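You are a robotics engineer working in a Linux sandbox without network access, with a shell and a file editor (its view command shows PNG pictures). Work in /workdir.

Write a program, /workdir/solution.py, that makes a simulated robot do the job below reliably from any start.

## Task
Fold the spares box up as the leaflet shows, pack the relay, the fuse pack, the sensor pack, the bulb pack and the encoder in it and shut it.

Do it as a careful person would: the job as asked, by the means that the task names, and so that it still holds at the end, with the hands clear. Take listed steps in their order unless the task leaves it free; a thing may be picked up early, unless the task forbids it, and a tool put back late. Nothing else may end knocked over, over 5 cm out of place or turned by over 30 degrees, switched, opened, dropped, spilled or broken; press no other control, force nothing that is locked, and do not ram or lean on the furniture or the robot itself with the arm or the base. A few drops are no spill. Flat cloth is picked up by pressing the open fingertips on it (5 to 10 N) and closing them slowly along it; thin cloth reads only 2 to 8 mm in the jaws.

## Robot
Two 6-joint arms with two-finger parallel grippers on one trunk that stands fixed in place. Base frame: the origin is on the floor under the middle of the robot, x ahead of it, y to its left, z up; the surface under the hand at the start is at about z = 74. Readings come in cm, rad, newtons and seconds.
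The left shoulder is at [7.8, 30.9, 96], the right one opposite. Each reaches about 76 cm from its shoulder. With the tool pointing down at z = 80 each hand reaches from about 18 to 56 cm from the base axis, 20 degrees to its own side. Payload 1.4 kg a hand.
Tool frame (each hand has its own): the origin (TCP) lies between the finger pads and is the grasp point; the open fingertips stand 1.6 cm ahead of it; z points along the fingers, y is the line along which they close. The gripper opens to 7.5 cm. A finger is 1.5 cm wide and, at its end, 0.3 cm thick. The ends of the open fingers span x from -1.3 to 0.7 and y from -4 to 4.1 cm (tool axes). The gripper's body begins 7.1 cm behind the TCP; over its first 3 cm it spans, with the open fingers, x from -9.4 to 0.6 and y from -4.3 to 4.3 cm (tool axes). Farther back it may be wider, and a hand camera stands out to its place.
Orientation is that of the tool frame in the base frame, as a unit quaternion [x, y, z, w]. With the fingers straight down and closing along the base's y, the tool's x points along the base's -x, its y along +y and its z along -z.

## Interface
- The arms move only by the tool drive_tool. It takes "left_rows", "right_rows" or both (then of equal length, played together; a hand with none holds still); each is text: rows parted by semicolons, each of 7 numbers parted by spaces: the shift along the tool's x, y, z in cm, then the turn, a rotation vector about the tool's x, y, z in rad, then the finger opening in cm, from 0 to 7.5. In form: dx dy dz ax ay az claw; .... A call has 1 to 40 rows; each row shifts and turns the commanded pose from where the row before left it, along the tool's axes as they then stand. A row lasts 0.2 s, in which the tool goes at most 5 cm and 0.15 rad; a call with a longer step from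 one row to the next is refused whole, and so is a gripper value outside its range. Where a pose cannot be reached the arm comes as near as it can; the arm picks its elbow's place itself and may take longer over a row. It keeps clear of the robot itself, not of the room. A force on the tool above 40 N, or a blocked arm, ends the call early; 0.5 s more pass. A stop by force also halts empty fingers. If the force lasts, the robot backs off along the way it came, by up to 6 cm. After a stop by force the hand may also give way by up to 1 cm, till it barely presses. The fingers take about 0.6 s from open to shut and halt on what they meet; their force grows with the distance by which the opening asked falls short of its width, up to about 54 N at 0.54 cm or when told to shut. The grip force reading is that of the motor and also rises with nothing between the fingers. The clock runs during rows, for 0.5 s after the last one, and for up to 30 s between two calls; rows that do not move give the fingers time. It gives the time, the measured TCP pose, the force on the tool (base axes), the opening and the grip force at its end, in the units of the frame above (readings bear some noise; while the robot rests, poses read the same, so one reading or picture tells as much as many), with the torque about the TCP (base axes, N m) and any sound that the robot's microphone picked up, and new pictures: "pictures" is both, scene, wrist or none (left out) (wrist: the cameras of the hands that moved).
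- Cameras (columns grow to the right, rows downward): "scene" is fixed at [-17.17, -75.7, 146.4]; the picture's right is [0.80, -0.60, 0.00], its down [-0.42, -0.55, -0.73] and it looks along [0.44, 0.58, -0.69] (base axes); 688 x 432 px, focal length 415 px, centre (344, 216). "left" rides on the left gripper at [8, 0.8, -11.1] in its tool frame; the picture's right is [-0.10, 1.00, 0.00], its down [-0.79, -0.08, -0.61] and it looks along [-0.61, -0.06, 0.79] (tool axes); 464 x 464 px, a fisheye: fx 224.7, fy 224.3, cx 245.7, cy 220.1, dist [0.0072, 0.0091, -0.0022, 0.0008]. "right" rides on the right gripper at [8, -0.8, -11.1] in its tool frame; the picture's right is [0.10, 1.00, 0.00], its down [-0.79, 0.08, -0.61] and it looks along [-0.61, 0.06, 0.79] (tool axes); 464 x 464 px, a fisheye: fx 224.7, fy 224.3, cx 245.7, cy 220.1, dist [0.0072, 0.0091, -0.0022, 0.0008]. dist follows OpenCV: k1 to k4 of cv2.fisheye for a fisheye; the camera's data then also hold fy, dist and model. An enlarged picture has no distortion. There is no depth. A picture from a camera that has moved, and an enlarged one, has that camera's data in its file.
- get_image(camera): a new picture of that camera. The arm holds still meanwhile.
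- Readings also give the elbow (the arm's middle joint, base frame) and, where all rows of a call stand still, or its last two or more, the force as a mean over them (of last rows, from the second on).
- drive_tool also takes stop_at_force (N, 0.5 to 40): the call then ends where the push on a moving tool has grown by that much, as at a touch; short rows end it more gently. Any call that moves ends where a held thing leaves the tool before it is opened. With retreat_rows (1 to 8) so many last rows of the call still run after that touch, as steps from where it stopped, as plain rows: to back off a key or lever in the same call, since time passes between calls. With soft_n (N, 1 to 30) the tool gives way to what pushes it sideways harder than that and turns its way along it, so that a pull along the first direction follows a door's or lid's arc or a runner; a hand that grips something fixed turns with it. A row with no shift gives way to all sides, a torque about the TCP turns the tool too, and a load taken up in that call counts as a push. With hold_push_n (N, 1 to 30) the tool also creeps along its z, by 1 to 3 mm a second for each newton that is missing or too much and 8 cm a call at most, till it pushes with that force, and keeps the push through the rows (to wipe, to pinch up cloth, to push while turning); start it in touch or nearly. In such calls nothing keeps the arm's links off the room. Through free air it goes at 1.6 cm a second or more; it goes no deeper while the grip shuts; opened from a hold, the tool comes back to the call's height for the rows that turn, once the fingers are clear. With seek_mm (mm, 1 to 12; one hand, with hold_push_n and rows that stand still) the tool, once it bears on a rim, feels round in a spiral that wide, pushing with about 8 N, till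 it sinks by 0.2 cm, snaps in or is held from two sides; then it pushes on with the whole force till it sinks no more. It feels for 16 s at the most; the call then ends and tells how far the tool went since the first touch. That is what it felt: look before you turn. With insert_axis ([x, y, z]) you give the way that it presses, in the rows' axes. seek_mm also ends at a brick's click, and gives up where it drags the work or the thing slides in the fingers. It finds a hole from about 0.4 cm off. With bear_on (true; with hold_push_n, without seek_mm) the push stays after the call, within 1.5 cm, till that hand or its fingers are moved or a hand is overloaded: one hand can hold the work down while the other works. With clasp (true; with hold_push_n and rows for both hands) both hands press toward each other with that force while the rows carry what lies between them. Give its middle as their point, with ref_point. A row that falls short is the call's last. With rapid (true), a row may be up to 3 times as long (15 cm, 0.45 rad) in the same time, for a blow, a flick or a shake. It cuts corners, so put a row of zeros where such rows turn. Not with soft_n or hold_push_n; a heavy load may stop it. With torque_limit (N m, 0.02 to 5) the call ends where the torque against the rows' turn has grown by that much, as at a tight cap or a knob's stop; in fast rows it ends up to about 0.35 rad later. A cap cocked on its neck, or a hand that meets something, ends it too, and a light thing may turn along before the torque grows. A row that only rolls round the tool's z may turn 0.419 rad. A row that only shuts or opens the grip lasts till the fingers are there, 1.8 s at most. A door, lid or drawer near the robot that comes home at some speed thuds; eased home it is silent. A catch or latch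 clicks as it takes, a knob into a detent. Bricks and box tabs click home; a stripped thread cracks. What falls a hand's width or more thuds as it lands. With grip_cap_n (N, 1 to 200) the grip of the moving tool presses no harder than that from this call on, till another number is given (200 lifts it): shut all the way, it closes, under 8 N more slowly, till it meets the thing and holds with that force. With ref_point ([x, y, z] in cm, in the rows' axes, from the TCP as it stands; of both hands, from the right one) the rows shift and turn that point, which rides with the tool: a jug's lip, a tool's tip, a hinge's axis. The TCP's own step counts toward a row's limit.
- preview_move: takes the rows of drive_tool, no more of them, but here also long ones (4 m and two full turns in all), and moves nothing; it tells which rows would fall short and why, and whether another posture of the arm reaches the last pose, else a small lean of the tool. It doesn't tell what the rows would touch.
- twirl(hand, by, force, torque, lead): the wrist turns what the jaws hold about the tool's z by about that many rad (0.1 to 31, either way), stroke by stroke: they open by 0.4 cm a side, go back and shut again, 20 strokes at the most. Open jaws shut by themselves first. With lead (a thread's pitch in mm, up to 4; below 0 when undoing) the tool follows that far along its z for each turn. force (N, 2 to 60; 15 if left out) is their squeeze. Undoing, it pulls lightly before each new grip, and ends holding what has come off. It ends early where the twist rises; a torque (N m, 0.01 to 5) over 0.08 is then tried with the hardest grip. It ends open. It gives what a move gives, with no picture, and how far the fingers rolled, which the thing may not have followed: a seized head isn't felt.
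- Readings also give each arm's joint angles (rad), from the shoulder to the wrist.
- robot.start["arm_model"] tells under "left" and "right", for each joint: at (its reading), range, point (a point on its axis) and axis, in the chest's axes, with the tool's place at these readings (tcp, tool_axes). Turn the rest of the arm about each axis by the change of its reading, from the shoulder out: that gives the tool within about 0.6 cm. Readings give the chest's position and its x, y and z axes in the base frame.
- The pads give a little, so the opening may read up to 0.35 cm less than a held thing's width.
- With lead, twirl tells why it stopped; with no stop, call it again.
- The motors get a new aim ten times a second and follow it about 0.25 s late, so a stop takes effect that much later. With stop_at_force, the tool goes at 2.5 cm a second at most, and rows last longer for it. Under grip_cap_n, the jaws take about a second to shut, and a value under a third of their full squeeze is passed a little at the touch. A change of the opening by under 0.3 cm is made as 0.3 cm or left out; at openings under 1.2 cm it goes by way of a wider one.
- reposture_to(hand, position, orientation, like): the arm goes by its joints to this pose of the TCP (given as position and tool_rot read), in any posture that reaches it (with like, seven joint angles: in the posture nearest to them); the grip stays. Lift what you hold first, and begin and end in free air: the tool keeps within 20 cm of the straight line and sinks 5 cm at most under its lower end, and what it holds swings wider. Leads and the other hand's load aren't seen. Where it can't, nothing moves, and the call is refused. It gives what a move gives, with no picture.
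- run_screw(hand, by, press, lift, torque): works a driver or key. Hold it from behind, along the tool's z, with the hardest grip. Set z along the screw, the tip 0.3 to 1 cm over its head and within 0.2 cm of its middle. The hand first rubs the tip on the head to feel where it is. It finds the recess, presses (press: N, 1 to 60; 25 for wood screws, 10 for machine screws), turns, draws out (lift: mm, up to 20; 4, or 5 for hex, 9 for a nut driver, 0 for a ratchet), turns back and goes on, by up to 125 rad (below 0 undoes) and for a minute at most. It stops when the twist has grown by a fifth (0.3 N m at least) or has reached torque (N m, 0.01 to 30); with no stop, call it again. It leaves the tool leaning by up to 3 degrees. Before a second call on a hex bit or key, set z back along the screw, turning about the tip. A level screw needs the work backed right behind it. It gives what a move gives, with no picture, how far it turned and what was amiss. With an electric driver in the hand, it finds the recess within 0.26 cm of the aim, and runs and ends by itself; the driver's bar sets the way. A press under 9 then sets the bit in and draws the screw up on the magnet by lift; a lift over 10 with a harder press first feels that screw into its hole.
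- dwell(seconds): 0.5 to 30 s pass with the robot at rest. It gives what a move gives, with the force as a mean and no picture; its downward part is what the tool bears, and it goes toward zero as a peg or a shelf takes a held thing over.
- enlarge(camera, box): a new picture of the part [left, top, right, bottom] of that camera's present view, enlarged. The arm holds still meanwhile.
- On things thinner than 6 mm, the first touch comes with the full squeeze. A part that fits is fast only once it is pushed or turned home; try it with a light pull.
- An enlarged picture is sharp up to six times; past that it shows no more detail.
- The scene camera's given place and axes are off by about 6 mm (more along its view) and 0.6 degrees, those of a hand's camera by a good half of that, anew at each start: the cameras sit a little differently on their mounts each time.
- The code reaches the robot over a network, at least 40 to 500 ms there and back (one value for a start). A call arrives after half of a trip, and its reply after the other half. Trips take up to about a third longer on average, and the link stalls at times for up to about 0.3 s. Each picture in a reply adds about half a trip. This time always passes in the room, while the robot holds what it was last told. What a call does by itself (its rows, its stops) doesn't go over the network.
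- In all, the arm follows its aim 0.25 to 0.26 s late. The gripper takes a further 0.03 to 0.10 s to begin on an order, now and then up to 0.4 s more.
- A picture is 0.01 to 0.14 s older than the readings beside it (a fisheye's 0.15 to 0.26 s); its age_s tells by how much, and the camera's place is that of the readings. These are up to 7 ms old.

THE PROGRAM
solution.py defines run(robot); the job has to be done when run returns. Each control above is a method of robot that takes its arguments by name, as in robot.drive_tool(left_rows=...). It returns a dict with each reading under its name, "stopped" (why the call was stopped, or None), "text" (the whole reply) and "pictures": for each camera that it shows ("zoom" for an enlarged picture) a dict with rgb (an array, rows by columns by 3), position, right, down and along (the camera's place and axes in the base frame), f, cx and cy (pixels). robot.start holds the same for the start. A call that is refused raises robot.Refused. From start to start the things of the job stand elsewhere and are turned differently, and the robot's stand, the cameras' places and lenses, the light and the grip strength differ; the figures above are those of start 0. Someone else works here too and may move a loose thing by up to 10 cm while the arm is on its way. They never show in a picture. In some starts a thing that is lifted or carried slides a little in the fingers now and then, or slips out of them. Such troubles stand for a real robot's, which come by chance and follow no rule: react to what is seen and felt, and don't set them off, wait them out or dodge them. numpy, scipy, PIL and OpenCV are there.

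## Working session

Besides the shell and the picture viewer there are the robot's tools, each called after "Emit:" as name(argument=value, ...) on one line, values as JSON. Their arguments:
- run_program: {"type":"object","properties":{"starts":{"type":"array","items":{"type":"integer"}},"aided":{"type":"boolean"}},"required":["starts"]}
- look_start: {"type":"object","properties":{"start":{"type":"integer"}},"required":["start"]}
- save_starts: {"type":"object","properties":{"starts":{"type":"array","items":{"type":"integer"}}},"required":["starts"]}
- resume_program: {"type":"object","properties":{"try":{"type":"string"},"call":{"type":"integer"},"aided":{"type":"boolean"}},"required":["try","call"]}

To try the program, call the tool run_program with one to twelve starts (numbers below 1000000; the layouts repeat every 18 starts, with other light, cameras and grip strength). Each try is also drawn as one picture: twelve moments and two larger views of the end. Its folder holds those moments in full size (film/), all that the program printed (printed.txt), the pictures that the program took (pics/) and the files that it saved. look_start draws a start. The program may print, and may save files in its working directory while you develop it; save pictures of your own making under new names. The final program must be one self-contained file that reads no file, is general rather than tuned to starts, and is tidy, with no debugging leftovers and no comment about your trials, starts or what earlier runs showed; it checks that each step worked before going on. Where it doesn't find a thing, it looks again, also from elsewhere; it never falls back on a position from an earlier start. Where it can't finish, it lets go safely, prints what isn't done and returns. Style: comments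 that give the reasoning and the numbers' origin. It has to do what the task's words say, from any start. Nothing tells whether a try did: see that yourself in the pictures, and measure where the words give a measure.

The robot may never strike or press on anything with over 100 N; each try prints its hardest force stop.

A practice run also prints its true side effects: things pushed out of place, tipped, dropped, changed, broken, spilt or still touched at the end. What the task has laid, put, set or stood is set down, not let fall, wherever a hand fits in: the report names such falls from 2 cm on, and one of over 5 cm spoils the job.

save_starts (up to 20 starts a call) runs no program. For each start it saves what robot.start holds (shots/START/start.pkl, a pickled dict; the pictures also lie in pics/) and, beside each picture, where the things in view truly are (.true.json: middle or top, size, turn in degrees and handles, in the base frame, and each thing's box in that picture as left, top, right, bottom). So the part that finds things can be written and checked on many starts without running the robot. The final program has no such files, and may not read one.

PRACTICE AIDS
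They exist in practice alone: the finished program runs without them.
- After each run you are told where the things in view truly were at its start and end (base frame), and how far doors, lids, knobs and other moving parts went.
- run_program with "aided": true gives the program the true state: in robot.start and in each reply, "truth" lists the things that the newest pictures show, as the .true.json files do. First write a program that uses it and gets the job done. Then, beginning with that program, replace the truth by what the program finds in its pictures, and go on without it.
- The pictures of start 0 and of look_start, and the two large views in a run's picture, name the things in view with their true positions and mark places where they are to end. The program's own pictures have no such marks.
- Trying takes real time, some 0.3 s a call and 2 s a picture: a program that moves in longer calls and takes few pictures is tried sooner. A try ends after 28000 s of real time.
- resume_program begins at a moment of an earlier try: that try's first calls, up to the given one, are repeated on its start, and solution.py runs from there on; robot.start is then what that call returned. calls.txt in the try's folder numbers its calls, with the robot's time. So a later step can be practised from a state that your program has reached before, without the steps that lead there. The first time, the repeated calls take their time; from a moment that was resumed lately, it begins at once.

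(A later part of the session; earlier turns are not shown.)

Emit:
run_program(starts=[1,6,11,12,3,13,14,15,16,17,23,27], aided=true)

```text
start 1: the program ran to its end; ended at 1665 s after 703 calls; force stops 5, the hardest at 40 N; side effects: none; picture: runs/050_start1/film.png
truly, at the start (base frame, cm): spares box middle [40.8, -22.2, 74.1], turned -155.0 degrees; relay middle [37.3, 10.0, 75.1], turned 3.0 degrees; spares box inside top [40.9, -22.4, 74.3], turned -155.0 degrees; fuse pack middle [26.8, 10.7, 74.9], turned -119.0 degrees; sensor pack middle [33.6, 2.3, 75.1], turned 0.0 degrees; bulb pack middle [52.1, 8.0, 75.0], turned -111.0 degrees; encoder middle [51.3, 0.8, 75.2], turned -63.0 degrees; spares box front wall middle [36.3, -12.6, 74.1], turned to -0.0 degrees (shut 90.0, open 0.0); processor fan middle [30.1, 21.0, 74.7], turned -90.0 degrees; spares box wall top middle [35.2, -10.1, 74.1], turned to -0.0 degrees (shut 90.0, open 0.0); processor middle [41.1, 18.2, 76.0], turned -90.0 degrees; spares box inner wall middle [34.0, -7.7, 74.1], turned to 0.0 degrees (shut 90.0, open 0.0); spares box right front ear middle [25.3, -17.6, 74.1], turned to -0.0 degrees (shut 90.0, open 0.0); spares box right side middle [29.8, -27.3, 74.1], turned to 0.0 degrees (shut 90.0, open 0.0); coin cell middle [47.1, 18.2, 76.0], turned -90.0 degrees; spares box left front ear middle [47.2, -7.4, 74.1], turned to -0.0 degrees (shut 90.0, open 0.0)
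truly, at the end (base frame, cm): spares box middle [36.7, -9.8, 74.1], turned -178.0 degrees; relay middle [41.3, -5.7, 75.4], turned -87.0 degrees; spares box inside top [36.7, -10.0, 74.3], turned -178.0 degrees; fuse pack middle [36.3, -14.0, 75.2], turned -89.0 degrees; sensor pack middle [31.3, -8.8, 75.4], turned -87.0 degrees; bulb pack middle [36.3, -5.8, 75.3], turned -87.0 degrees; encoder middle [41.5, -14.3, 75.5], turned -89.0 degrees; heat sink middle [30.1, 32.0, 75.5], turned -90.0 degrees; red memory module middle [40.4, 29.2, 76.4], turned -90.0 degrees; test plate middle [41.6, 52.5, 75.5], turned -90.0 degrees; red memory module middle [44.4, 29.2, 76.4], turned -90.0 degrees; yellow power module middle [48.4, 29.2, 76.6], turned 0.0 degrees; blue graphics card middle [52.4, 29.2, 77.7], turned 180.0 degrees; parts holder middle [46.6, 26.0, 75.3], turned -90.0 degrees; processor middle [41.1, 18.2, 76.0], turned -90.0 degrees; coin cell middle [47.1, 18.2, 76.0], turned -90.0 degrees
truly, parts that move: spares box front wall turns from 90 (shut) to 0 (open) degrees: -0 at the start, -0.2 to 90.6 on the way, 89.4 at the end; spares box wall top turns from 90 (shut) to 0 (open) degrees: -0 at the start, -0.1 to 98.4 on the way, 82.4 at the end; spares box inner wall turns from 90 (shut) to 0 (open) degrees: 0 at the start, -0.1 to 109.6 on the way, 96.6 at the end; spares box right front ear turns from 90 (shut) to 0 (open) degrees: -0 at the start, -5.1 to 142.4 on the way, 89.6 at the end; spares box right side turns from 90 (shut) to 0 (open) degrees: 0 at the start, 0 to 137 on the way, 89.9 at the end; spares box left front ear turns from 90 (shut) to 0 (open) degrees: -0 at the start, -2.9 to 143.6 on the way, 89.6 at the end; spares box left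 side turns from 90 (shut) to 0 (open) degrees: 0 at the start, 0 to 135.9 on the way, 89.7 at the end; spares box back wall turns from 90 (shut) to 0 (open) degrees: -0 at the start, -0.9 to 87.2 on the way, 87.2 at the end
ALL DONE 2

start 6: the program ran to its end; ended at 1431 s after 678 calls; force stops 2, the hardest at 40 N; side effects: none; picture: runs/050_start6/film.png
truly, at the start (base frame, cm): spares box middle [41.3, -9.2, 74.1], turned -175.0 degrees; relay middle [25.2, 11.3, 75.1], turned -124.0 degrees; spares box inside top [41.4, -9.4, 74.3], turned -175.0 degrees; fuse pack middle [32.4, 21.8, 74.9], turned -107.0 degrees; sensor pack middle [41.8, 17.6, 75.1], turned -118.0 degrees; bulb pack middle [64.5, 19.7, 75.0], turned 35.0 degrees; encoder middle [33.7, 14.4, 75.2], turned -2.0 degrees; spares box right side middle [29.3, -10.2, 74.1], turned to 0.0 degrees (shut 90.0, open 0.0); processor fan middle [30.1, 31.0, 74.7], turned -90.0 degrees; processor middle [41.1, 28.2, 76.0], turned -90.0 degrees; spares box right back ear middle [30.2, -20.7, 74.1], turned to 0.0 degrees (shut 90.0, open 0.0); spares box right front ear middle [28.4, 0.5, 74.1], turned to -0.0 degrees (shut 90.0, open 0.0); spares box back wall middle [42.2, -19.7, 74.1], turned to -0.0 degrees (shut 90.0, open 0.0); red memory module middle [40.4, 39.2, 76.4], turned -90.0 degrees; coin cell middle [47.1, 28.2, 76.0], turned -90.0 degrees; spares box front wall middle [40.4, 1.3, 74.1], turned to -0.0 degrees (shut 90.0, open 0.0)
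truly, at the end (base frame, cm): red memory module middle [44.4, 39.2, 76.4], turned -90.0 degrees; yellow power module middle [48.4, 39.2, 76.6], turned 0.0 degrees; processor middle [41.1, 28.2, 76.0], turned -90.0 degrees; blue graphics card middle [52.4, 39.2, 77.7], turned -180.0 degrees; parts holder middle [46.6, 36.0, 75.3], turned -90.0 degrees; coin cell middle [47.1, 28.2, 76.0], turned -90.0 degrees; test plate middle [41.6, 62.5, 75.5], turned -90.0 degrees; purple licence dongle middle [52.8, 28.2, 76.9], turned -90.0 degrees
truly, parts that move: spares box right side turns from 90 (shut) to 0 (open) degrees: 0 at the start, 0 to 136.9 on the way, 91.4 at the end; spares box right back ear turns from 90 (shut) to 0 (open) degrees: 0 at the start, -5 to 154.3 on the way, 89.9 at the end; spares box right front ear turns from 90 (shut) to 0 (open) degrees: -0 at the start, -5 to 150.7 on the way, 89.8 at the end; spares box back wall turns from 90 (shut) to 0 (open) degrees: -0 at the start, -0.9 to 87.3 on the way, 87.3 at the end; spares box front wall turns from 90 (shut) to 0 (open) degrees: -0 at the start, -0.2 to 90.8 on the way, 89.4 at the end; spares box wall top turns from 90 (shut) to 0 (open) degrees: -0 at the start, -0 to 98.5 on the way, 83.7 at the end; spares box inner wall turns from 90 (shut) to 0 (open) degrees: 0 at the start, 0 to 109.6 on the way, 95.4 at the end; spares box right lid wing turns from 90 (shut) to 0 (open) degrees: 0 at the start, 0 to 150.8 on the way, 89.7 at the end
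ALL DONE 2

start 11: the program ran to its end; ended at 780 s after 315 calls; force stops 0; side effects: none; picture: runs/050_start11/film.png
truly, at the start (base frame, cm): spares box middle [44.3, -16.5, 74.1], turned -178.0 degrees; relay middle [35.6, 18.9, 75.1], turned -123.0 degrees; spares box inside top [44.3, -16.7, 74.3], turned -178.0 degrees; fuse pack middle [35.2, 8.0, 74.9], turned 112.0 degrees; sensor pack middle [48.7, 11.9, 75.1], turned 52.0 degrees; bulb pack middle [68.8, 7.7, 75.0], turned -130.0 degrees; encoder middle [59.1, 11.5, 75.2], turned -174.0 degrees; spares box right side middle [32.2, -17.0, 74.1], turned to 0.0 degrees (shut 90.0, open 0.0); spares box right front ear middle [31.8, -6.3, 74.1], turned to -0.0 degrees (shut 90.0, open 0.0); processor fan middle [40.1, 26.0, 74.7], turned -90.0 degrees; spares box right back ear middle [32.7, -27.5, 74.1], turned to 0.0 degrees (shut 90.0, open 0.0); spares box front wall middle [43.8, -5.9, 74.1], turned to -0.0 degrees (shut 90.0, open 0.0); spares box wall top middle [43.7, -3.2, 74.1], turned to -0.0 degrees (shut 90.0, open 0.0); spares box back wall middle [44.7, -27.1, 74.1], turned to -0.0 degrees (shut 90.0, open 0.0); processor middle [51.1, 23.2, 76.0], turned -90.0 degrees; spares box inner wall middle [43.6, -0.5, 74.1], turned to 0.0 degrees (shut 90.0, open 0.0)
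truly, at the end (base frame, cm): spares box middle [44.3, -12.8, 74.1], turned -166.0 degrees; relay middle [35.6, 18.9, 75.1], turned -123.0 degrees; spares box inside top [44.3, -13.0, 74.3], turned -166.0 degrees; fuse pack middle [62.7, -0.2, 74.9], turned 180.0 degrees; sensor pack middle [47.4, 15.1, 75.1], turned 45.0 degrees; bulb pack middle [68.8, 7.7, 75.0], turned -130.0 degrees; encoder middle [59.1, 11.5, 75.2], turned -174.0 degrees; heat sink middle [40.1, 37.0, 75.5], turned -90.0 degrees; red memory module middle [50.4, 34.2, 76.4], turned -90.0 degrees; processor fan middle [40.1, 26.0, 74.7], turned -90.0 degrees; spares box right lid wing middle [38.6, -35.8, 74.2], turned to 0.1 degrees (shut 90.0, open 0.0); red memory module middle [54.4, 34.2, 76.4], turned -90.0 degrees; test plate middle [51.6, 57.5, 75.5], turned -90.0 degrees; processor middle [51.1, 23.2, 76.0], turned -90.0 degrees; yellow power module middle [58.4, 34.2, 76.6], turned 0.0 degrees; parts holder middle [56.6, 31.0, 75.3], turned -90.0 degrees
truly, parts that move: spares box right side turns from 90 (shut) to 0 (open) degrees: 0 at the start, 0 to 137.4 on the way, 76.2 at the end; spares box right front ear turns from 90 (shut) to 0 (open) degrees: -0 at the start, -5.9 to 142.2 on the way, 85 at the end; spares box right back ear turns from 90 (shut) to 0 (open) degrees: 0 at the start, -5.8 to 158.6 on the way, 94.8 at the end; spares box front wall turns from 90 (shut) to 0 (open) degrees: -0 at the start, -0 to 0.6 on the way, 0.1 at the end; spares box wall top turns from 90 (shut) to 0 (open) degrees: -0 at the start, -0 to -0 on the way, -0 at the end; spares box back wall turns from 90 (shut) to 0 (open) degrees: -0 at the start, -0.2 to 1.5 on the way, -0 at the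 end; spares box inner wall turns from 90 (shut) to 0 (open) degrees: 0 at the start, 0 to 0 on the way, -0 at the end; spares box right lid wing turns from 90 (shut) to 0 (open) degrees: 0 at the start, 0 to 0.1 on the way, 0.1 at the end
FAILED Failed("the sensor pack can't be got out of the way")

start 12: the program ran to its end; ended at 1654 s after 659 calls; force stops 2, the hardest at 40 N; side effects: none; picture: runs/050_start12/film.png
truly, at the start (base frame, cm): spares box middle [45.9, -13.4, 74.1], turned -152.0 degrees; relay middle [31.7, 14.6, 75.1], turned 59.0 degrees; spares box inside top [45.9, -13.5, 74.3], turned -152.0 degrees; fuse pack middle [55.7, 9.4, 74.9], turned 108.0 degrees; sensor pack middle [39.2, 16.7, 75.1], turned -53.0 degrees; bulb pack middle [48.6, 12.1, 75.0], turned 65.0 degrees; encoder middle [64.6, 7.3, 75.2], turned 46.0 degrees; processor fan middle [40.1, 26.0, 74.7], turned -90.0 degrees; processor middle [51.1, 23.2, 76.0], turned -90.0 degrees; spares box right front ear middle [30.2, -9.5, 74.1], turned to -0.0 degrees (shut 90.0, open 0.0); heat sink middle [40.1, 37.0, 75.5], turned -90.0 degrees; spares box right side middle [35.2, -19.0, 74.1], turned to 0.0 degrees (shut 90.0, open 0.0); red memory module middle [50.4, 34.2, 76.4], turned -90.0 degrees; spares box inner wall middle [38.4, 0.8, 74.1], turned to 0.0 degrees (shut 90.0, open 0.0); spares box front wall middle [40.9, -4.0, 74.1], turned to -0.0 degrees (shut 90.0, open 0.0); coin cell middle [57.1, 23.2, 76.0], turned -90.0 degrees
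truly, at the end (base frame, cm): spares box middle [38.5, -0.2, 74.1], turned -154.0 degrees; relay middle [36.2, -6.8, 75.4], turned 116.0 degrees; spares box inside top [38.6, -0.3, 74.3], turned -154.0 degrees; fuse pack middle [39.6, -4.5, 75.2], turned 118.0 degrees; sensor pack middle [33.1, 0.0, 75.4], turned -63.0 degrees; bulb pack middle [36.9, 3.0, 75.3], turned -64.0 degrees; encoder middle [41.5, 5.3, 75.5], turned -1.0 degrees; heat sink middle [40.1, 37.0, 75.5], turned -90.0 degrees; red memory module middle [50.4, 34.2, 76.4], turned -90.0 degrees; processor fan middle [40.1, 26.0, 74.7], turned -90.0 degrees; red memory module middle [54.4, 34.2, 76.4], turned -90.0 degrees; test plate middle [51.6, 57.5, 75.5], turned -90.0 degrees; processor middle [51.1, 23.2, 76.0], turned -90.0 degrees; yellow power module middle [58.4, 34.2, 76.6], turned 0.0 degrees; parts holder middle [56.6, 31.0, 75.3], turned -90.0 degrees; blue graphics card middle [62.4, 34.2, 77.7], turned 180.0 degrees
truly, parts that move: spares box right front ear turns from 90 (shut) to 0 (open) degrees: -0 at the start, -10.6 to 152.5 on the way, 89.6 at the end; spares box right side turns from 90 (shut) to 0 (open) degrees: 0 at the start, 0 to 139.6 on the way, 89.8 at the end; spares box inner wall turns from 90 (shut) to 0 (open) degrees: 0 at the start, -0.1 to 105 on the way, 90.9 at the end; spares box front wall turns from 90 (shut) to 0 (open) degrees: -0 at the start, -0.2 to 91.2 on the way, 89.4 at the end; spares box wall top turns from 90 (shut) to 0 (open) degrees: -0 at the start, -0 to 98.2 on the way, 88.3 at the end; spares box right back ear turns from 90 (shut) to 0 (open) degrees: 0 at the start, -10.6 to 147.8 on the way, 89.9 at the end; spares box back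 wall turns from 90 (shut) to 0 (open) degrees: -0 at the start, -0.9 to 90.5 on the way, 90.4 at the end; spares box right lid wing turns from 90 (shut) to 0 (open) degrees: 0 at the start, 0 to 145.9 on the way, 87.8 at the end
ALL DONE 2

start 3: the program ran to its end; ended at 1543 s after 716 calls; force stops 1, the hardest at 40 N; side effects: none; picture: runs/050_start3/film.png
truly, at the start (base frame, cm): spares box middle [39.9, -5.3, 74.1], turned 159.0 degrees; relay middle [31.7, 17.0, 75.1], turned 62.0 degrees; spares box inside top [39.8, -5.5, 74.3], turned 159.0 degrees; fuse pack middle [42.0, 24.6, 74.9], turned 57.0 degrees; sensor pack middle [50.2, 22.0, 75.1], turned 42.0 degrees; bulb pack middle [31.6, 27.1, 75.0], turned 131.0 degrees; encoder middle [67.1, 23.1, 75.2], turned -4.0 degrees; spares box right side middle [28.6, -1.1, 74.1], turned to 0.0 degrees (shut 90.0, open 0.0); processor fan middle [35.1, 36.0, 74.7], turned -90.0 degrees; spares box right back ear middle [24.9, -11.0, 74.1], turned to 0.0 degrees (shut 90.0, open 0.0); processor middle [46.1, 33.2, 76.0], turned -90.0 degrees; spares box back wall middle [36.2, -15.2, 74.1], turned to -0.0 degrees (shut 90.0, open 0.0); coin cell middle [52.1, 33.2, 76.0], turned -90.0 degrees; red memory module middle [45.4, 44.2, 76.4], turned -90.0 degrees; spares box right front ear middle [32.3, 9.0, 74.1], turned to -0.0 degrees (shut 90.0, open 0.0); spares box right lid wing middle [22.2, -21.1, 74.1], turned to 0.0 degrees (shut 90.0, open 0.0)
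truly, at the end (base frame, cm): spares box middle [36.2, -1.6, 74.1], turned -178.0 degrees; spares box inside top [36.2, -1.7, 74.3], turned -178.0 degrees; heat sink middle [35.1, 47.0, 75.5], turned -90.0 degrees; processor fan middle [35.1, 36.0, 74.7], turned -90.0 degrees; red memory module middle [45.4, 44.2, 76.4], turned -90.0 degrees; processor middle [46.1, 33.2, 76.0], turned -90.0 degrees; red memory module middle [49.4, 44.2, 76.4], turned -90.0 degrees; yellow power module middle [53.4, 44.2, 76.6], turned 0.0 degrees; parts holder middle [51.6, 41.0, 75.3], turned -90.0 degrees; coin cell middle [52.1, 33.2, 76.0], turned -90.0 degrees; blue graphics card middle [57.4, 44.2, 77.7], turned -180.0 degrees; purple licence dongle middle [57.8, 33.2, 76.9], turned -90.0 degrees; test plate middle [46.6, 67.5, 75.5], turned -90.0 degrees; spares box wall top middle [35.9, 6.3, 79.0], turned to 80.4 degrees (shut 90.0, open 0.0)
truly, parts that move: spares box right side turns from 90 (shut) to 0 (open) degrees: 0 at the start, 0 to 136.2 on the way, 89.5 at the end; spares box right back ear turns from 90 (shut) to 0 (open) degrees: 0 at the start, -3.6 to 154.1 on the way, 89.4 at the end; spares box back wall turns from 90 (shut) to 0 (open) degrees: -0 at the start, -1.1 to 90.5 on the way, 87.3 at the end; spares box right front ear turns from 90 (shut) to 0 (open) degrees: -0 at the start, -3.6 to 159.7 on the way, 89.6 at the end; spares box right lid wing turns from 90 (shut) to 0 (open) degrees: 0 at the start, 0 to 149.5 on the way, 88.8 at the end; spares box front wall turns from 90 (shut) to 0 (open) degrees: -0 at the start, -9.4 to 90.6 on the way, 89.5 at the end; spares box lid turns from 90 (shut) to 0 (open) degrees: -0 at the start, -1.6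 to 91.9 on the way, 91.3 at the end; spares box wall top turns from 90 (shut) to 0 (open) degrees: -0 at the start, -0 to 98.7 on the way, 80.4 at the end
ALL DONE 2

start 13: the program ran to its end; ended at 1619 s after 678 calls; force stops 0; side effects: none; picture: runs/050_start13/film.png
truly, at the start (base frame, cm): spares box middle [49.1, -21.6, 74.1], turned 160.0 degrees; relay middle [38.6, 15.0, 75.1], turned 178.0 degrees; spares box inside top [49.0, -21.8, 74.3], turned 160.0 degrees; fuse pack middle [35.0, 2.1, 74.9], turned -111.0 degrees; sensor pack middle [51.5, 8.0, 75.1], turned 10.0 degrees; bulb pack middle [67.1, -4.0, 75.0], turned 165.0 degrees; encoder middle [61.8, 8.0, 75.2], turned -76.0 degrees; spares box right side middle [37.7, -17.6, 74.1], turned to 0.0 degrees (shut 90.0, open 0.0); spares box right front ear middle [41.3, -7.5, 74.1], turned to -0.0 degrees (shut 90.0, open 0.0); spares box right back ear middle [34.2, -27.5, 74.1], turned to 0.0 degrees (shut 90.0, open 0.0); test plate middle [51.6, 52.5, 75.5], turned -90.0 degrees; heat sink middle [40.1, 32.0, 75.5], turned -90.0 degrees; spares box front wall middle [52.6, -11.7, 74.1], turned to -0.0 degrees (shut 90.0, open 0.0); spares box back wall middle [45.5, -31.6, 74.1], turned to -0.0 degrees (shut 90.0, open 0.0); spares box wall top middle [53.6, -9.1, 74.1], turned to -0.0 degrees (shut 90.0, open 0.0); spares box inner wall middle [54.5, -6.6, 74.1], turned to 0.0 degrees (shut 90.0, open 0.0)
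truly, at the end (base frame, cm): spares box middle [37.7, -11.7, 74.1], turned -148.0 degrees; relay middle [38.6, 15.0, 75.1], turned 178.0 degrees; spares box inside top [37.8, -11.9, 74.3], turned -148.0 degrees; sensor pack middle [51.5, 8.0, 75.1], turned 10.0 degrees; encoder middle [61.8, 8.0, 75.2], turned -76.0 degrees; red memory module middle [50.4, 29.2, 76.4], turned -90.0 degrees; test plate middle [51.6, 52.5, 75.5], turned -90.0 degrees; processor fan middle [40.1, 21.0, 74.7], turned -90.0 degrees; spares box right lid wing middle [39.5, -35.3, 74.2], turned to 0.6 degrees (shut 90.0, open 0.0); red memory module middle [54.4, 29.2, 76.4], turned -90.0 degrees; yellow power module middle [58.4, 29.2, 76.6], turned 0.0 degrees; spares box right back ear middle [35.8, -22.2, 76.8], turned to 90.7 degrees (shut 90.0, open 0.0); processor middle [51.1, 18.2, 76.0], turned -90.0 degrees; parts holder middle [56.6, 26.0, 75.3], turned -90.0 degrees; blue graphics card middle [62.4, 29.2, 77.7], turned 180.0 degrees; spares box right side middle [29.4, -17.0, 76.6], turned to 84.1 degrees (shut 90.0, open 0.0)
truly, parts that move: spares box right side turns from 90 (shut) to 0 (open) degrees: 0 at the start, 0 to 140.5 on the way, 84.1 at the end; spares box right front ear turns from 90 (shut) to 0 (open) degrees: -0 at the start, -12.5 to 162.2 on the way, 96.1 at the end; spares box right back ear turns from 90 (shut) to 0 (open) degrees: 0 at the start, -12.5 to 153.2 on the way, 90.7 at the end; spares box front wall turns from 90 (shut) to 0 (open) degrees: -0 at the start, -0.2 to 94.1 on the way, 53.3 at the end; spares box back wall turns from 90 (shut) to 0 (open) degrees: -0 at the start, -0.8 to 1.6 on the way, 0.1 at the end; spares box wall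 top turns from 90 (shut) to 0 (open) degrees: -0 at the start, -0.1 to 60.9 on the way, 34.2 at the end; spares box inner wall turns from 90 (shut) to 0 (open) degrees: 0 at the start, 0 to 125.9 on the way, 74.1 at the end; spares box right lid wing turns from 90 (shut) to 0 (open) degrees: 0 at the start, 0 to 0.8 on the way, 0.6 at the end
FAILED Failed('the inner wall does not go down')

start 14: the program ran to its end; ended at 2069 s after 968 calls; force stops 0; side effects: none; picture: runs/050_start14/film.png
truly, at the start (base frame, cm): spares box middle [30.5, -26.2, 74.1], turned -179.0 degrees; relay middle [23.4, 3.8, 75.1], turned 63.0 degrees; spares box inside top [30.5, -26.3, 74.3], turned -179.0 degrees; fuse pack middle [39.7, -3.5, 74.9], turned 27.0 degrees; sensor pack middle [41.5, 4.8, 75.1], turned -90.0 degrees; bulb pack middle [47.6, -4.7, 75.0], turned 79.0 degrees; encoder middle [56.5, -11.5, 75.2], turned -170.0 degrees; processor middle [41.1, 13.2, 76.0], turned -90.0 degrees; processor fan middle [30.1, 16.0, 74.7], turned -90.0 degrees; spares box left side middle [42.5, -25.9, 74.1], turned to 0.0 degrees (shut 90.0, open 0.0); spares box front wall middle [30.2, -15.6, 74.1], turned to -0.0 degrees (shut 90.0, open 0.0); spares box back wall middle [30.7, -36.8, 74.1], turned to -0.0 degrees (shut 90.0, open 0.0); spares box left front ear middle [42.3, -15.2, 74.1], turned to -0.0 degrees (shut 90.0, open 0.0); coin cell middle [47.1, 13.2, 76.0], turned -90.0 degrees; spares box wall top middle [30.2, -12.9, 74.1], turned to -0.0 degrees (shut 90.0, open 0.0); spares box left back ear middle [42.7, -36.4, 74.1], turned to 0.0 degrees (shut 90.0, open 0.0)
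truly, at the end (base frame, cm): spares box middle [34.0, -16.7, 74.1], turned -180.0 degrees; relay middle [23.4, 3.8, 75.1], turned 63.0 degrees; spares box inside top [34.0, -16.9, 74.3], turned -180.0 degrees; fuse pack middle [36.6, -56.8, 74.9], turned 46.0 degrees; sensor pack middle [59.6, 1.9, 75.1], turned -131.0 degrees; bulb pack middle [26.7, -57.6, 75.0], turned -89.0 degrees; encoder middle [56.5, -11.5, 75.2], turned -170.0 degrees; test plate middle [41.6, 47.5, 75.5], turned -90.0 degrees; heat sink middle [30.1, 27.0, 75.5], turned -90.0 degrees; spares box lid flap middle [34.1, -47.0, 74.1], turned to 0.0 degrees (shut 90.0, open 0.0); spares box right lid wing middle [23.1, -37.7, 74.2], turned to 0.4 degrees (shut 90.0, open 0.0); red memory module middle [40.4, 24.2, 76.4], turned -90.0 degrees; spares box lid middle [34.1, -37.4, 74.2], turned to -0.1 degrees (shut 90.0, open 0.0); red memory module middle [44.4, 24.2, 76.4], turned -90.0 degrees; yellow power module middle [48.4, 24.2, 76.6], turned 0.0 degrees; spares box right back ear middle [26.8, -24.6, 76.8], turned to 90.8 degrees (shut 90.0, open 0.0)
truly, parts that move: spares box left side turns from 90 (shut) to 0 (open) degrees: 0 at the start, 0 to 135.8 on the way, 79 at the end; spares box front wall turns from 90 (shut) to 0 (open) degrees: -0 at the start, -0.2 to 0.7 on the way, 0.1 at the end; spares box back wall turns from 90 (shut) to 0 (open) degrees: -0 at the start, -1.2 to 0.5 on the way, 0.1 at the end; spares box left front ear turns from 90 (shut) to 0 (open) degrees: -0 at the start, -2.7 to 130.9 on the way, 64.2 at the end; spares box wall top turns from 90 (shut) to 0 (open) degrees: -0 at the start, -0 to 55.1 on the way, 27 at the end; spares box left back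 ear turns from 90 (shut) to 0 (open) degrees: 0 at the start, -2.7 to 160.6 on the way, 27.3 at the end; spares box inner wall turns from 90 (shut) to 0 (open) degrees: 0 at the start, -0.1 to 16 on the way, 4.5 at the end; spares box right side turns from 90 (shut) to 0 (open) degrees: -0 at the start, -0 to 140.1 on the way, 83.7 at the end
FAILED Failed('the left hand did not get to the work (out of reach)')

start 15: the program ran to its end; ended at 1291 s after 594 calls; force stops 1, the hardest at 40 N; side effects: none; picture: runs/050_start15/film.png
truly, at the start (base frame, cm): spares box middle [30.9, -26.5, 74.1], turned 154.0 degrees; relay middle [18.0, -9.4, 75.1], turned -74.0 degrees; spares box inside top [30.8, -26.7, 74.3], turned 154.0 degrees; fuse pack middle [32.8, -2.8, 74.9], turned -31.0 degrees; sensor pack middle [42.1, 0.5, 75.1], turned 68.0 degrees; bulb pack middle [20.8, 6.1, 75.0], turned -78.0 degrees; encoder middle [32.0, 4.5, 75.2], turned -89.0 degrees; spares box right front ear middle [24.8, -11.6, 74.1], turned to -0.0 degrees (shut 90.0, open 0.0); processor middle [36.1, 13.2, 76.0], turned -90.0 degrees; processor fan middle [25.1, 16.0, 74.7], turned -90.0 degrees; spares box front wall middle [35.5, -17.0, 74.1], turned to -0.0 degrees (shut 90.0, open 0.0); spares box right side middle [20.0, -21.2, 74.1], turned to 0.0 degrees (shut 90.0, open 0.0); spares box wall top middle [36.7, -14.6, 74.1], turned to -0.0 degrees (shut 90.0, open 0.0); spares box inner wall middle [37.9, -12.2, 74.1], turned to -0.0 degrees (shut 90.0, open 0.0); spares box back wall middle [26.2, -36.0, 74.1], turned to -0.0 degrees (shut 90.0, open 0.0); spares box left side middle [41.7, -31.9, 74.1], turned to 0.0 degrees (shut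 90.0, open 0.0)
truly, at the end (base frame, cm): spares box middle [33.2, -19.8, 74.2], turned 146.0 degrees; spares box inside top [33.1, -20.0, 74.3], turned 146.0 degrees; fuse pack middle [54.5, -50.1, 74.9], turned -133.0 degrees; sensor pack middle [44.3, -55.7, 75.1], turned 47.0 degrees; bulb pack middle [20.8, 6.1, 75.0], turned -78.0 degrees; encoder middle [29.5, 5.6, 75.2], turned 76.0 degrees; spares box left lid wing middle [30.5, -43.4, 74.2], turned to 0.3 degrees (shut 90.0, open 0.0); spares box lid flap middle [16.2, -44.9, 74.2], turned to 0.0 degrees (shut 90.0, open 0.0); test plate middle [36.6, 47.5, 75.5], turned -90.0 degrees; spares box lid middle [21.6, -36.9, 74.2], turned to -0.0 degrees (shut 90.0, open 0.0); heat sink middle [25.1, 27.0, 75.5], turned -90.0 degrees; spares box left back ear middle [34.8, -30.4, 76.9], turned to 91.1 degrees (shut 90.0, open 0.0); red memory module middle [35.4, 24.2, 76.4], turned -90.0 degrees; red memory module middle [39.4, 24.2, 76.4], turned -90.0 degrees; spares box back wall middle [27.2, -28.6, 74.2], turned to 0.0 degrees (shut 90.0, open 0.0); yellow power module middle [43.4, 24.2, 76.6], turned 0.0 degrees
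truly, parts that move: spares box right front ear turns from 90 (shut) to 0 (open) degrees: -0 at the start, -6 to 154.3 on the way, 74.2 at the end; spares box front wall turns from 90 (shut) to 0 (open) degrees: -0 at the start, -0.2 to 6.3 on the way, -0 at the end; spares box right side turns from 90 (shut) to 0 (open) degrees: 0 at the start, 0 to 137.4 on the way, 79.8 at the end; spares box wall top turns from 90 (shut) to 0 (open) degrees: -0 at the start, -0.1 to 31.1 on the way, 13.6 at the end; spares box inner wall turns from 90 (shut) to 0 (open) degrees: -0 at the start, -0 to 133.7 on the way, 74.8 at the end; spares box back wall turns from 90 (shut) to 0 (open) degrees: -0 at the start, -0.7 to 1.2 on the way, 0 at the end; spares box left side turns from 90 (shut) to 0 (open) degrees: 0 at the start, 0 to 138.1 on the way, 82.4 at the end; spares box left front ear turns from 90 (shut) to 0 (open) degrees: -0 at the start, -7.4 to 157.6 on the way, 93.2 at the end
FAILED Failed("the hands can't get to the box")

start 16: the program ran to its end; ended at 1817 s after 865 calls; force stops 7, the hardest at 40 N; side effects: none; picture: runs/050_start16/film.png
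truly, at the start (base frame, cm): spares box middle [44.1, -20.2, 74.1], turned 150.0 degrees; relay middle [42.6, 9.9, 75.1], turned 27.0 degrees; spares box inside top [44.0, -20.4, 74.3], turned 150.0 degrees; fuse pack middle [34.7, 4.4, 74.9], turned 15.0 degrees; sensor pack middle [67.3, -12.5, 75.1], turned -4.0 degrees; bulb pack middle [52.0, 2.5, 75.0], turned 77.0 degrees; encoder middle [58.9, 3.8, 75.2], turned 70.0 degrees; spares box right back ear middle [28.4, -23.4, 74.1], turned to 0.0 degrees (shut 90.0, open 0.0); spares box right side middle [33.6, -14.2, 74.1], turned to 0.0 degrees (shut 90.0, open 0.0); spares box back wall middle [38.8, -29.4, 74.1], turned to -0.0 degrees (shut 90.0, open 0.0); spares box right lid wing middle [24.1, -32.9, 74.1], turned to 0.0 degrees (shut 90.0, open 0.0); spares box lid middle [33.8, -38.1, 74.1], turned to 0.0 degrees (shut 90.0, open 0.0); processor fan middle [40.1, 16.0, 74.7], turned -90.0 degrees; spares box right front ear middle [39.0, -4.9, 74.1], turned to -0.0 degrees (shut 90.0, open 0.0); spares box front wall middle [49.4, -11.1, 74.1], turned to -0.0 degrees (shut 90.0, open 0.0); spares box left back ear middle [49.3, -35.4, 74.1], turned to 0.0 degrees (shut 90.0, open 0.0)
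truly, at the end (base frame, cm): spares box middle [38.4, -8.2, 74.1], turned -178.0 degrees; relay middle [43.2, -5.2, 75.4], turned 92.0 degrees; spares box inside top [38.4, -8.4, 74.3], turned -178.0 degrees; fuse pack middle [38.1, -12.3, 75.2], turned -87.0 degrees; sensor pack middle [43.5, -11.4, 75.4], turned 94.0 degrees; bulb pack middle [32.9, -5.2, 75.3], turned 91.0 degrees; encoder middle [38.5, -4.8, 75.5], turned 13.0 degrees; heat sink middle [40.1, 27.0, 75.5], turned -90.0 degrees; test plate middle [51.6, 47.5, 75.5], turned -90.0 degrees; red memory module middle [50.4, 24.2, 76.4], turned -90.0 degrees; processor fan middle [40.1, 16.0, 74.7], turned -90.0 degrees; red memory module middle [54.4, 24.2, 76.4], turned -90.0 degrees; yellow power module middle [58.4, 24.2, 76.6], turned 0.0 degrees
truly, parts that move: spares box right back ear turns from 90 (shut) to 0 (open) degrees: 0 at the start, -0.3 to 153.1 on the way, 89.8 at the end; spares box right side turns from 90 (shut) to 0 (open) degrees: 0 at the start, 0 to 132.8 on the way, 89.9 at the end; spares box back wall turns from 90 (shut) to 0 (open) degrees: -0 at the start, -0.6 to 90.5 on the way, 87.3 at the end; spares box right lid wing turns from 90 (shut) to 0 (open) degrees: 0 at the start, 0 to 152.3 on the way, 90.6 at the end; spares box lid turns from 90 (shut) to 0 (open) degrees: 0 at the start, -1.5 to 92.9 on the way, 91.5 at the end; spares box right front ear turns from 90 (shut) to 0 (open) degrees: -0 at the start, -0.1 to 142.3 on the way, 89.8 at the end; spares box front wall turns from 90 (shut) to 0 (open) degrees: -0 at the start, -0.3 to 90.6 on the way, 89.4 at the end; spares box left back ear turns from 90 (shut) to 0 (open) degrees: 0 at the start, -6.6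 to 154.1 on the way, 83.2 at the end
ALL DONE 2

start 17: the program ran to its end; ended at 1582 s after 715 calls; force stops 0; side effects: none; picture: runs/050_start17/film.png
truly, at the start (base frame, cm): spares box middle [39.9, -12.5, 74.1], turned 154.0 degrees; relay middle [29.3, 21.8, 75.1], turned 90.0 degrees; spares box inside top [39.8, -12.7, 74.3], turned 154.0 degrees; fuse pack middle [22.9, 12.3, 74.9], turned 36.0 degrees; sensor pack middle [33.9, 12.2, 75.1], turned 84.0 degrees; bulb pack middle [66.1, 18.2, 75.0], turned -96.0 degrees; encoder middle [55.9, 17.6, 75.2], turned 4.0 degrees; spares box right side middle [29.0, -7.2, 74.1], turned to 0.0 degrees (shut 90.0, open 0.0); processor middle [41.1, 28.2, 76.0], turned -90.0 degrees; processor fan middle [30.1, 31.0, 74.7], turned -90.0 degrees; spares box right front ear middle [33.8, 2.4, 74.1], turned to -0.0 degrees (shut 90.0, open 0.0); spares box right back ear middle [24.4, -16.6, 74.1], turned to 0.0 degrees (shut 90.0, open 0.0); coin cell middle [47.1, 28.2, 76.0], turned -90.0 degrees; spares box front wall middle [44.5, -3.0, 74.1], turned to -0.0 degrees (shut 90.0, open 0.0); spares box back wall middle [35.2, -22.0, 74.1], turned to -0.0 degrees (shut 90.0, open 0.0); spares box wall top middle [45.7, -0.6, 74.1], turned to -0.0 degrees (shut 90.0, open 0.0)
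truly, at the end (base frame, cm): spares box middle [37.9, -11.6, 74.1], turned -178.0 degrees; relay middle [42.6, -7.6, 75.4], turned 93.0 degrees; spares box inside top [37.9, -11.8, 74.3], turned -178.0 degrees; fuse pack middle [37.8, -16.2, 75.2], turned 93.0 degrees; sensor pack middle [32.6, -9.3, 75.4], turned 94.0 degrees; bulb pack middle [42.5, -16.5, 75.3], turned 91.0 degrees; encoder middle [37.4, -8.1, 75.5], turned -55.0 degrees; heat sink middle [30.1, 42.0, 75.5], turned -90.0 degrees; red memory module middle [40.4, 39.2, 76.4], turned -90.0 degrees; red memory module middle [44.4, 39.2, 76.4], turned -90.0 degrees; processor fan middle [30.1, 31.0, 74.7], turned -90.0 degrees; yellow power module middle [48.4, 39.2, 76.6], turned 0.0 degrees; processor middle [41.1, 28.2, 76.0], turned -90.0 degrees; blue graphics card middle [52.4, 39.2, 77.7], turned 180.0 degrees; parts holder middle [46.6, 36.0, 75.3], turned -90.0 degrees; test plate middle [41.6, 62.5, 75.5], turned -90.0 degrees
truly, parts that move: spares box right side turns from 90 (shut) to 0 (open) degrees: 0 at the start, 0 to 140.1 on the way, 90.2 at the end; spares box right front ear turns from 90 (shut) to 0 (open) degrees: -0 at the start, -11.7 to 150 on the way, 90 at the end; spares box right back ear turns from 90 (shut) to 0 (open) degrees: 0 at the start, -11.7 to 153.2 on the way, 89.4 at the end; spares box front wall turns from 90 (shut) to 0 (open) degrees: -0 at the start, -0.2 to 90.6 on the way, 89.4 at the end; spares box back wall turns from 90 (shut) to 0 (open) degrees: -0 at the start, -0.6 to 87.3 on the way, 87.3 at the end; spares box wall top turns from 90 (shut) to 0 (open) degrees: -0 at the start, -0.1 to 98.5 on the way, 84.9 at the end; spares box inner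 wall turns from 90 (shut) to 0 (open) degrees: 0 at the start, 0 to 106.4 on the way, 94.2 at the end; spares box left side turns from 90 (shut) to 0 (open) degrees: 0 at the start, 0 to 136.5 on the way, 89.7 at the end
ALL DONE 2

start 23: the program ran to its end; ended at 1851 s after 915 calls; force stops 6, the hardest at 44 N; side effects: none; picture: runs/050_start23/film.png
truly, at the start (base frame, cm): spares box middle [37.7, -9.3, 74.1], turned -167.0 degrees; relay middle [53.0, -0.2, 75.1], turned -76.0 degrees; spares box inside top [37.8, -9.5, 74.3], turned -167.0 degrees; fuse pack middle [32.6, 15.1, 74.9], turned -113.0 degrees; sensor pack middle [20.3, 13.5, 75.1], turned 58.0 degrees; bulb pack middle [46.0, 16.3, 75.0], turned 172.0 degrees; encoder middle [55.0, 15.5, 75.2], turned 41.0 degrees; spares box right side middle [26.0, -12.0, 74.1], turned to 0.0 degrees (shut 90.0, open 0.0); test plate middle [36.6, 57.5, 75.5], turned -90.0 degrees; spares box right back ear middle [28.4, -22.3, 74.1], turned to 0.0 degrees (shut 90.0, open 0.0); spares box back wall middle [40.1, -19.6, 74.1], turned to -0.0 degrees (shut 90.0, open 0.0); spares box right front ear middle [23.5, -1.6, 74.1], turned to -0.0 degrees (shut 90.0, open 0.0); spares box front wall middle [35.3, 1.0, 74.1], turned to -0.0 degrees (shut 90.0, open 0.0); spares box wall top middle [34.7, 3.7, 74.1], turned to -0.0 degrees (shut 90.0, open 0.0); heat sink middle [25.1, 37.0, 75.5], turned -90.0 degrees; red memory module middle [35.4, 34.2, 76.4], turned -90.0 degrees
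truly, at the end (base frame, cm): spares box middle [41.0, 1.6, 74.1], turned 176.0 degrees; relay middle [34.5, -3.3, 75.4], turned -86.0 degrees; spares box inside top [41.0, 1.4, 74.3], turned 176.0 degrees; fuse pack middle [35.4, 4.4, 75.2], turned -97.0 degrees; sensor pack middle [40.6, -2.4, 75.4], turned 84.0 degrees; bulb pack middle [40.4, 5.1, 75.3], turned 89.0 degrees; encoder middle [45.6, 4.4, 75.5], turned -23.0 degrees; red memory module middle [35.4, 34.2, 76.4], turned -90.0 degrees; red memory module middle [39.4, 34.2, 76.4], turned -90.0 degrees; yellow power module middle [43.4, 34.2, 76.6], turned 0.0 degrees; blue graphics card middle [47.4, 34.2, 77.7], turned 180.0 degrees; test plate middle [36.6, 57.5, 75.5], turned -90.0 degrees; parts holder middle [41.6, 31.0, 75.3], turned -90.0 degrees; processor middle [36.1, 23.2, 76.0], turned -90.0 degrees; coin cell middle [42.1, 23.2, 76.0], turned -90.0 degrees; purple licence dongle middle [47.8, 23.2, 76.9], turned -90.0 degrees
truly, parts that move: spares box right side turns from 90 (shut) to 0 (open) degrees: 0 at the start, 0 to 136.5 on the way, 88.7 at the end; spares box right back ear turns from 90 (shut) to 0 (open) degrees: 0 at the start, -4.1 to 152.9 on the way, 91.3 at the end; spares box back wall turns from 90 (shut) to 0 (open) degrees: -0 at the start, -2 to 91 on the way, 46.4 at the end; spares box right front ear turns from 90 (shut) to 0 (open) degrees: -0 at the start, -4.1 to 153.4 on the way, 89.9 at the end; spares box front wall turns from 90 (shut) to 0 (open) degrees: -0 at the start, -0.2 to 90.6 on the way, 89.4 at the end; spares box wall top turns from 90 (shut) to 0 (open) degrees: -0 at the start, -0 to 98.4 on the way, 83.7 at the end; spares box inner wall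 turns from 90 (shut) to 0 (open) degrees: 0 at the start, -0.1 to 110 on the way, 95.4 at the end; spares box left side turns from 90 (shut) to 0 (open) degrees: 0 at the start, -0.1 to 135.7 on the way, 89.2 at the end
FAILED Failed("the lid's wings do not go in")

start 27: the program ran to its end; ended at 1529 s after 738 calls; force stops 3, the hardest at 40 N; side effects: none; picture: runs/050_start27/film.png
truly, at the start (base frame, cm): spares box middle [45.8, -9.4, 74.1], turned 157.0 degrees; relay middle [65.9, 4.6, 75.1], turned -47.0 degrees; spares box inside top [45.7, -9.6, 74.3], turned 157.0 degrees; fuse pack middle [39.6, 20.5, 74.9], turned 161.0 degrees; sensor pack middle [52.5, 17.0, 75.1], turned -106.0 degrees; bulb pack middle [61.1, 20.3, 75.0], turned -158.0 degrees; encoder middle [76.1, 13.2, 75.2], turned -155.0 degrees; spares box right side middle [34.6, -4.7, 74.1], turned to 0.0 degrees (shut 90.0, open 0.0); spares box right back ear middle [30.6, -14.4, 74.1], turned to 0.0 degrees (shut 90.0, open 0.0); processor fan middle [40.1, 31.0, 74.7], turned -90.0 degrees; spares box back wall middle [41.6, -19.2, 74.1], turned to -0.0 degrees (shut 90.0, open 0.0); spares box right front ear middle [38.8, 5.2, 74.1], turned to -0.0 degrees (shut 90.0, open 0.0); spares box right lid wing middle [27.4, -24.4, 74.1], turned to 0.0 degrees (shut 90.0, open 0.0); processor middle [51.1, 28.2, 76.0], turned -90.0 degrees; spares box front wall middle [49.9, 0.3, 74.1], turned to -0.0 degrees (shut 90.0, open 0.0); spares box lid middle [37.7, -28.4, 74.1], turned to 0.0 degrees (shut 90.0, open 0.0)
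truly, at the end (base frame, cm): spares box middle [38.8, -5.2, 74.1], turned -168.0 degrees; relay middle [34.7, -11.1, 75.4], turned -77.0 degrees; spares box inside top [38.8, -5.4, 74.3], turned -168.0 degrees; fuse pack middle [38.0, -2.2, 75.2], turned 106.0 degrees; sensor pack middle [33.3, -4.0, 75.4], turned -78.0 degrees; bulb pack middle [42.2, -0.6, 75.3], turned 104.0 degrees; encoder middle [39.9, -10.2, 75.5], turned 141.0 degrees; heat sink middle [40.1, 42.0, 75.5], turned -90.0 degrees; processor fan middle [40.1, 31.0, 74.7], turned -90.0 degrees; processor middle [51.1, 28.2, 76.0], turned -90.0 degrees; parts holder middle [56.6, 36.0, 75.3], turned -90.0 degrees; blue graphics card middle [62.4, 39.2, 77.7], turned -180.0 degrees; coin cell middle [57.1, 28.2, 76.0], turned -90.0 degrees
truly, parts that move: spares box right side turns from 90 (shut) to 0 (open) degrees: 0 at the start, 0 to 135.4 on the way, 90.1 at the end; spares box right back ear turns from 90 (shut) to 0 (open) degrees: 0 at the start, -2.1 to 148.6 on the way, 89.4 at the end; spares box back wall turns from 90 (shut) to 0 (open) degrees: -0 at the start, -1.2 to 90.5 on the way, 87.2 at the end; spares box right front ear turns from 90 (shut) to 0 (open) degrees: -0 at the start, -2.1 to 153.2 on the way, 89.6 at the end; spares box right lid wing turns from 90 (shut) to 0 (open) degrees: 0 at the start, 0 to 145.1 on the way, 87.9 at the end; spares box front wall turns from 90 (shut) to 0 (open) degrees: -0 at the start, -1 to 90.6 on the way, 89.4 at the end; spares box lid turns from 90 (shut) to 0 (open) degrees: 0 at the start, -1.1 to 93.9 on the way, 91.2 at the end; spares box wall top turns from 90 (shut) to 0 (open) degrees: -0 at the start, -0 to 94.2 on the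 way, 83.6 at the end
ALL DONE 2
```

```bash
cd /workdir; cat tools/m.sh; for s in 1 6 11 12 3 13 14 15 16 17 23 27; do echo "## $s"; grep -E "FAILED|=====" runs/050_start$s/log.txt | sed -E 's/===== (\w+ \w+ \w+).*/[\1]/; s/   FAILED //' | uniq -c | awk '{$1=$1};1' | sed 's/^1 //' | tr '\n' ';' ; echo; done
```

```text
#!/bin/bash
# m.sh RUN [from-pattern] [names to drop]
sed -n "/${2:-.}/,\$p" /workdir/runs/$1/log.txt | sed -E "s/ at \[[^)]*\)//; s/\([0-9., -]*\)//; s/(${3:-zzz})=[-0-9/?]*//g; s/; the commanded pose.*//; s/ \(the readings are.*//; s/stopped in //; s/cpu0\.[0-9]//; s/ +/ /g" | grep -v -E "SOUND|\^\^|^ File |^Traceback" | cut -c1-220
## 1
[finding the blank];[folding the sides];[turning the ears];[raising the front];[folding the lid];[raising the lid];[packing the items];[shutting the lid];
## 6
[finding the blank];[folding the sides];[turning the ears];[raising the front];the relay has been moved;[folding the lid];[raising the lid];[packing the items];[shutting the lid];
## 11
[finding the blank];[folding the sides];3 the right side does not stay up;[turning the ears];32 the sensor pack can't be got out of the way;
## 12
[finding the blank];[folding the sides];[turning the ears];[raising the front];[folding the lid];[raising the lid];[packing the items];the fuse pack has been moved;[shutting the lid];
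## 3
[finding the blank];[folding the sides];[turning the ears];the left hand was stopped at the right front ear;the left hand was stopped at the left front ear;[raising the front];the front wall springs open;[folding the lid];[raising the lid];[packing the items];the encoder has been moved;the relay has met something on its way down;[shutting the lid];
## 13
[finding the blank];[folding the sides];the right side does not stay up;[turning the ears];[raising the front];2 the front wall springs open;3 the inner wall does not go down;the front wall springs open;2 the inner wall does not go down;
## 14
[finding the blank];[folding the sides];the box or an item has been moved;the left side does not stay up;the fuse pack is not in the fingers;[turning the ears];3 the left front ear does not stay in;2 the right front ear does not stay in;2 the left front ear does not stay in;[raising the front];7 the front wall is not between the fingers;the left hand did not get to the work (out of reach);
## 15
[finding the blank];[folding the sides];[turning the ears];the right hand was stopped on its way;the sensor pack is not in the fingers;the right front ear does not stay in;[raising the front];3 the front wall does not come up;2 the front wall is not between the fingers;3 the hands can't get to the box;
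## 16
[finding the blank];[folding the sides];the right side does not stay up;[turning the ears];[raising the front];the front wall is not between the fingers;[folding the lid];the right wing does not stay up;2 the left wing does not stay up;[raising the lid];[packing the items];2 the sensor pack does not lie in the box;[shutting the lid];
## 17
[finding the blank];[folding the sides];[turning the ears];[raising the front];[folding the lid];the right wing does not stay up;[raising the lid];[packing the items];[shutting the lid];
## 23
[finding the blank];[folding the sides];[turning the ears];[raising the front];[folding the lid];[raising the lid];[packing the items];[shutting the lid];2 the lid's wings do not go in;the lid does not go down;3 the lid's wings do not go in;
## 27
[finding the blank];[folding the sides];[turning the ears];[raising the front];[folding the lid];[raising the lid];[packing the items];[shutting the lid];
```

```bash
cd /workdir; tools/m.sh 050_start11 "turning the ears" | grep -v "^ goal" | uniq -c | cut -c6- | head -50
```

```text
 1 ===== turning the ears in
 1 ('Poke', 'left front ear', 'left', -30, 0, 1) ('Press', , 'right', 0, 0, 45) cost 3.0
 1  look[226 544s] r ok d [ 0.03 -0.01 -0.05] -0.0 Rside=81/81 Lside=82/80 Lfe=-1/-0 
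 1  holder at [ 4.32 3.94 -0.02]
 1  look[230 550s] l ok d [ 0.11 -0.02 0.03] -0.3 Rside=81/81 Lside=81/80 
 1  look[243 581s] r ok d [-0.26 0.23 -0. ] 0.0 Rside=81/81 Lside=76/74 Lfe=87/87 cpu1.5
 1 ('Poke', 'right back ear', 'right', 90, 0.33, 0.35) ('Press', , 'left', 0, 0, -90) cost 4.3
 1  look[248 595s] l ok d [ 0.29 -0.2 -0.08] -0.0 Rside=82/81 Lside=77/74 Lfe=87/87 
 1  holder at [-4.18 -4.26 -0.09]
 1  look[251 600s] r ok d [ 0.05 -0.09 0.12] 0.6 Rside=81/81 Lside=77/74 Lfe=87/87 
 1  look[266 632s] l ok d [-0.12 0.06 -0.06] -0.4 Rside=75/75 Rfe=1/-0 Rbe=95/95 Lside=76/74 Lfe=88/87 cpu1.8
 1  plan: here None there 5.4 ('Poke', 'right front ear', 'left', -30, 0, 1)
 1 draw ('Hold', 'right side', 'right', 3, -1, 0, 0.0, 2.2, 0) [ 44. -12.5] -166
 1  look[269 646s] r ok d [-0.02 -0.2 0.05] 0.1 Rside=75/75 Rfe=1/-0 Rbe=95/95 Lside=76/74 Lfe=89/87 
 1  look[278 657s] r ok d [-0.22 0.25 -0.01] -0.2 Rside=77/82 Rbe=95/95 Lside=77/74 Lfe=88/87 
 1 ('Poke', 'right front ear', 'left', -30, 0, 1) ('Press', , 'right', 0, 0, 45) cost 4.0
 1  look[283 670s] r ok d [ 0.29 0.27 -0. ] 0.4 Rside=77/82 Rbe=94/95 Lside=76/74 Lfe=88/87? 
 1  holder at [ 0.32 10.64 -0.1 ]
 1  look[287 675s] l ok d [-0.02 -0.08 -0.04] -0.3 Rside=82/82 Rbe=94/95 Lside=76/74 Lfe=87/87? 
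 1  look[300 711s] r ok d [-0.04 -0.05 0.14] 0.1 Rside=76/76 Rfe=87/85 Rbe=94/95 Lside=75/74 Lfe=87/87 cpu2.2
 1  plan: here None there 7.0 ('Poke', 'left back ear', 'right', -30, 0, 1)
 4  FAILED the sensor pack can't be got out of the way
 1  look[302 722s] r ok d [ 0.07 -0.1 -0.09] 0.4 Rside=76/76 Rfe=87/85? Rbe=94/95 Lside=75/74 Lfe=87/87 cpu1.6
 1  plan: here None there 16.3 ('Poke', 'left back ear', 'right', -30, 0, 1)
 4  FAILED the sensor pack can't be got out of the way
 1  look[304 731s] r ok d [-0.07 0.03 0.02] 0.1 Rside=76/76 Rfe=87/85? Rbe=95/95 Lside=75/74 Lfe=87/87 cpu1.3
 1  plan: here None there 25.5 ('Poke', 'left back ear', 'right', -30, 0, 1)
 4  FAILED the sensor pack can't be got out of the way
 1  look[306 738s] r ok d [ 0.06 0.01 -0.02] -0.0 Rside=76/76 Rfe=87/85? Rbe=95/95 Lside=75/74 Lfe=88/87 cpu1.3
 1  plan: here None there 34.8 ('Poke', 'left back ear', 'right', 0, 0.33, 0.35)
 4  FAILED the sensor pack can't be got out of the way
 1  look[308 747s] r ok d [-0. -0.04 0. ] 0.1 Rside=77/76 Rfe=87/85? Rbe=95/95 Lside=75/74 Lfe=88/87 cpu1.4
 1  plan: here None there 43.9 ('Poke', 'left back ear', 'right', 0, 0.33, 0.35)
 4  FAILED the sensor pack can't be got out of the way
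 1  look[310 755s] r ok d [-0.03 0.02 0.01] -0.1 Rside=77/76 Rfe=87/85? Rbe=96/95 Lside=75/74 Lfe=88/87 cpu1.4
 1  plan: here None there 52.9 ('Poke', 'left back ear', 'right', 0, 0.33, 0.35)
 4  FAILED the sensor pack can't be got out of the way
 1  look[312 763s] r ok d [-0.11 0.04 0. ] -0.0 Rside=76/76 Rfe=87/85? Rbe=96/95 Lside=75/74 Lfe=88/87 cpu1.2
 1  plan: here None there 62.0 ('Poke', 'left back ear', 'right', 0, 0.33, 0.35)
 4  FAILED the sensor pack can't be got out of the way
 1  look[314 770s] r ok d [ 0.01 0. -0.01] -0.0 Rside=76/76 Rfe=87/85? Rbe=95/95 Lside=75/74 Lfe=87/87 cpu1.6
 1  plan: here None there 71.0 ('Poke', 'left back ear', 'right', 0, 0.33, 0.35)
 4  FAILED the sensor pack can't be got out of the way
 1 n todo}), 8)
 1  step
 1  way, holder = self.both(lambda: combinations(Poke, self.box, name=todo, **Poke.CHOICES), lambda: self.pins(spots, 18))
 1  way, holder = self.plan(ways, holders)
 1  self.clear([(w, goal) for w in (there.way, there.holder, drawer) if w] + [(drawer, self.box.base)] * bool(drawer),
 1  planner.sweep(goal) if drawer else NOTHING)
 1  self.until(lambda: not todo or len(moving) > 8, once, lambda: self.seek(moving[-1]) if moving else None, 3)
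```

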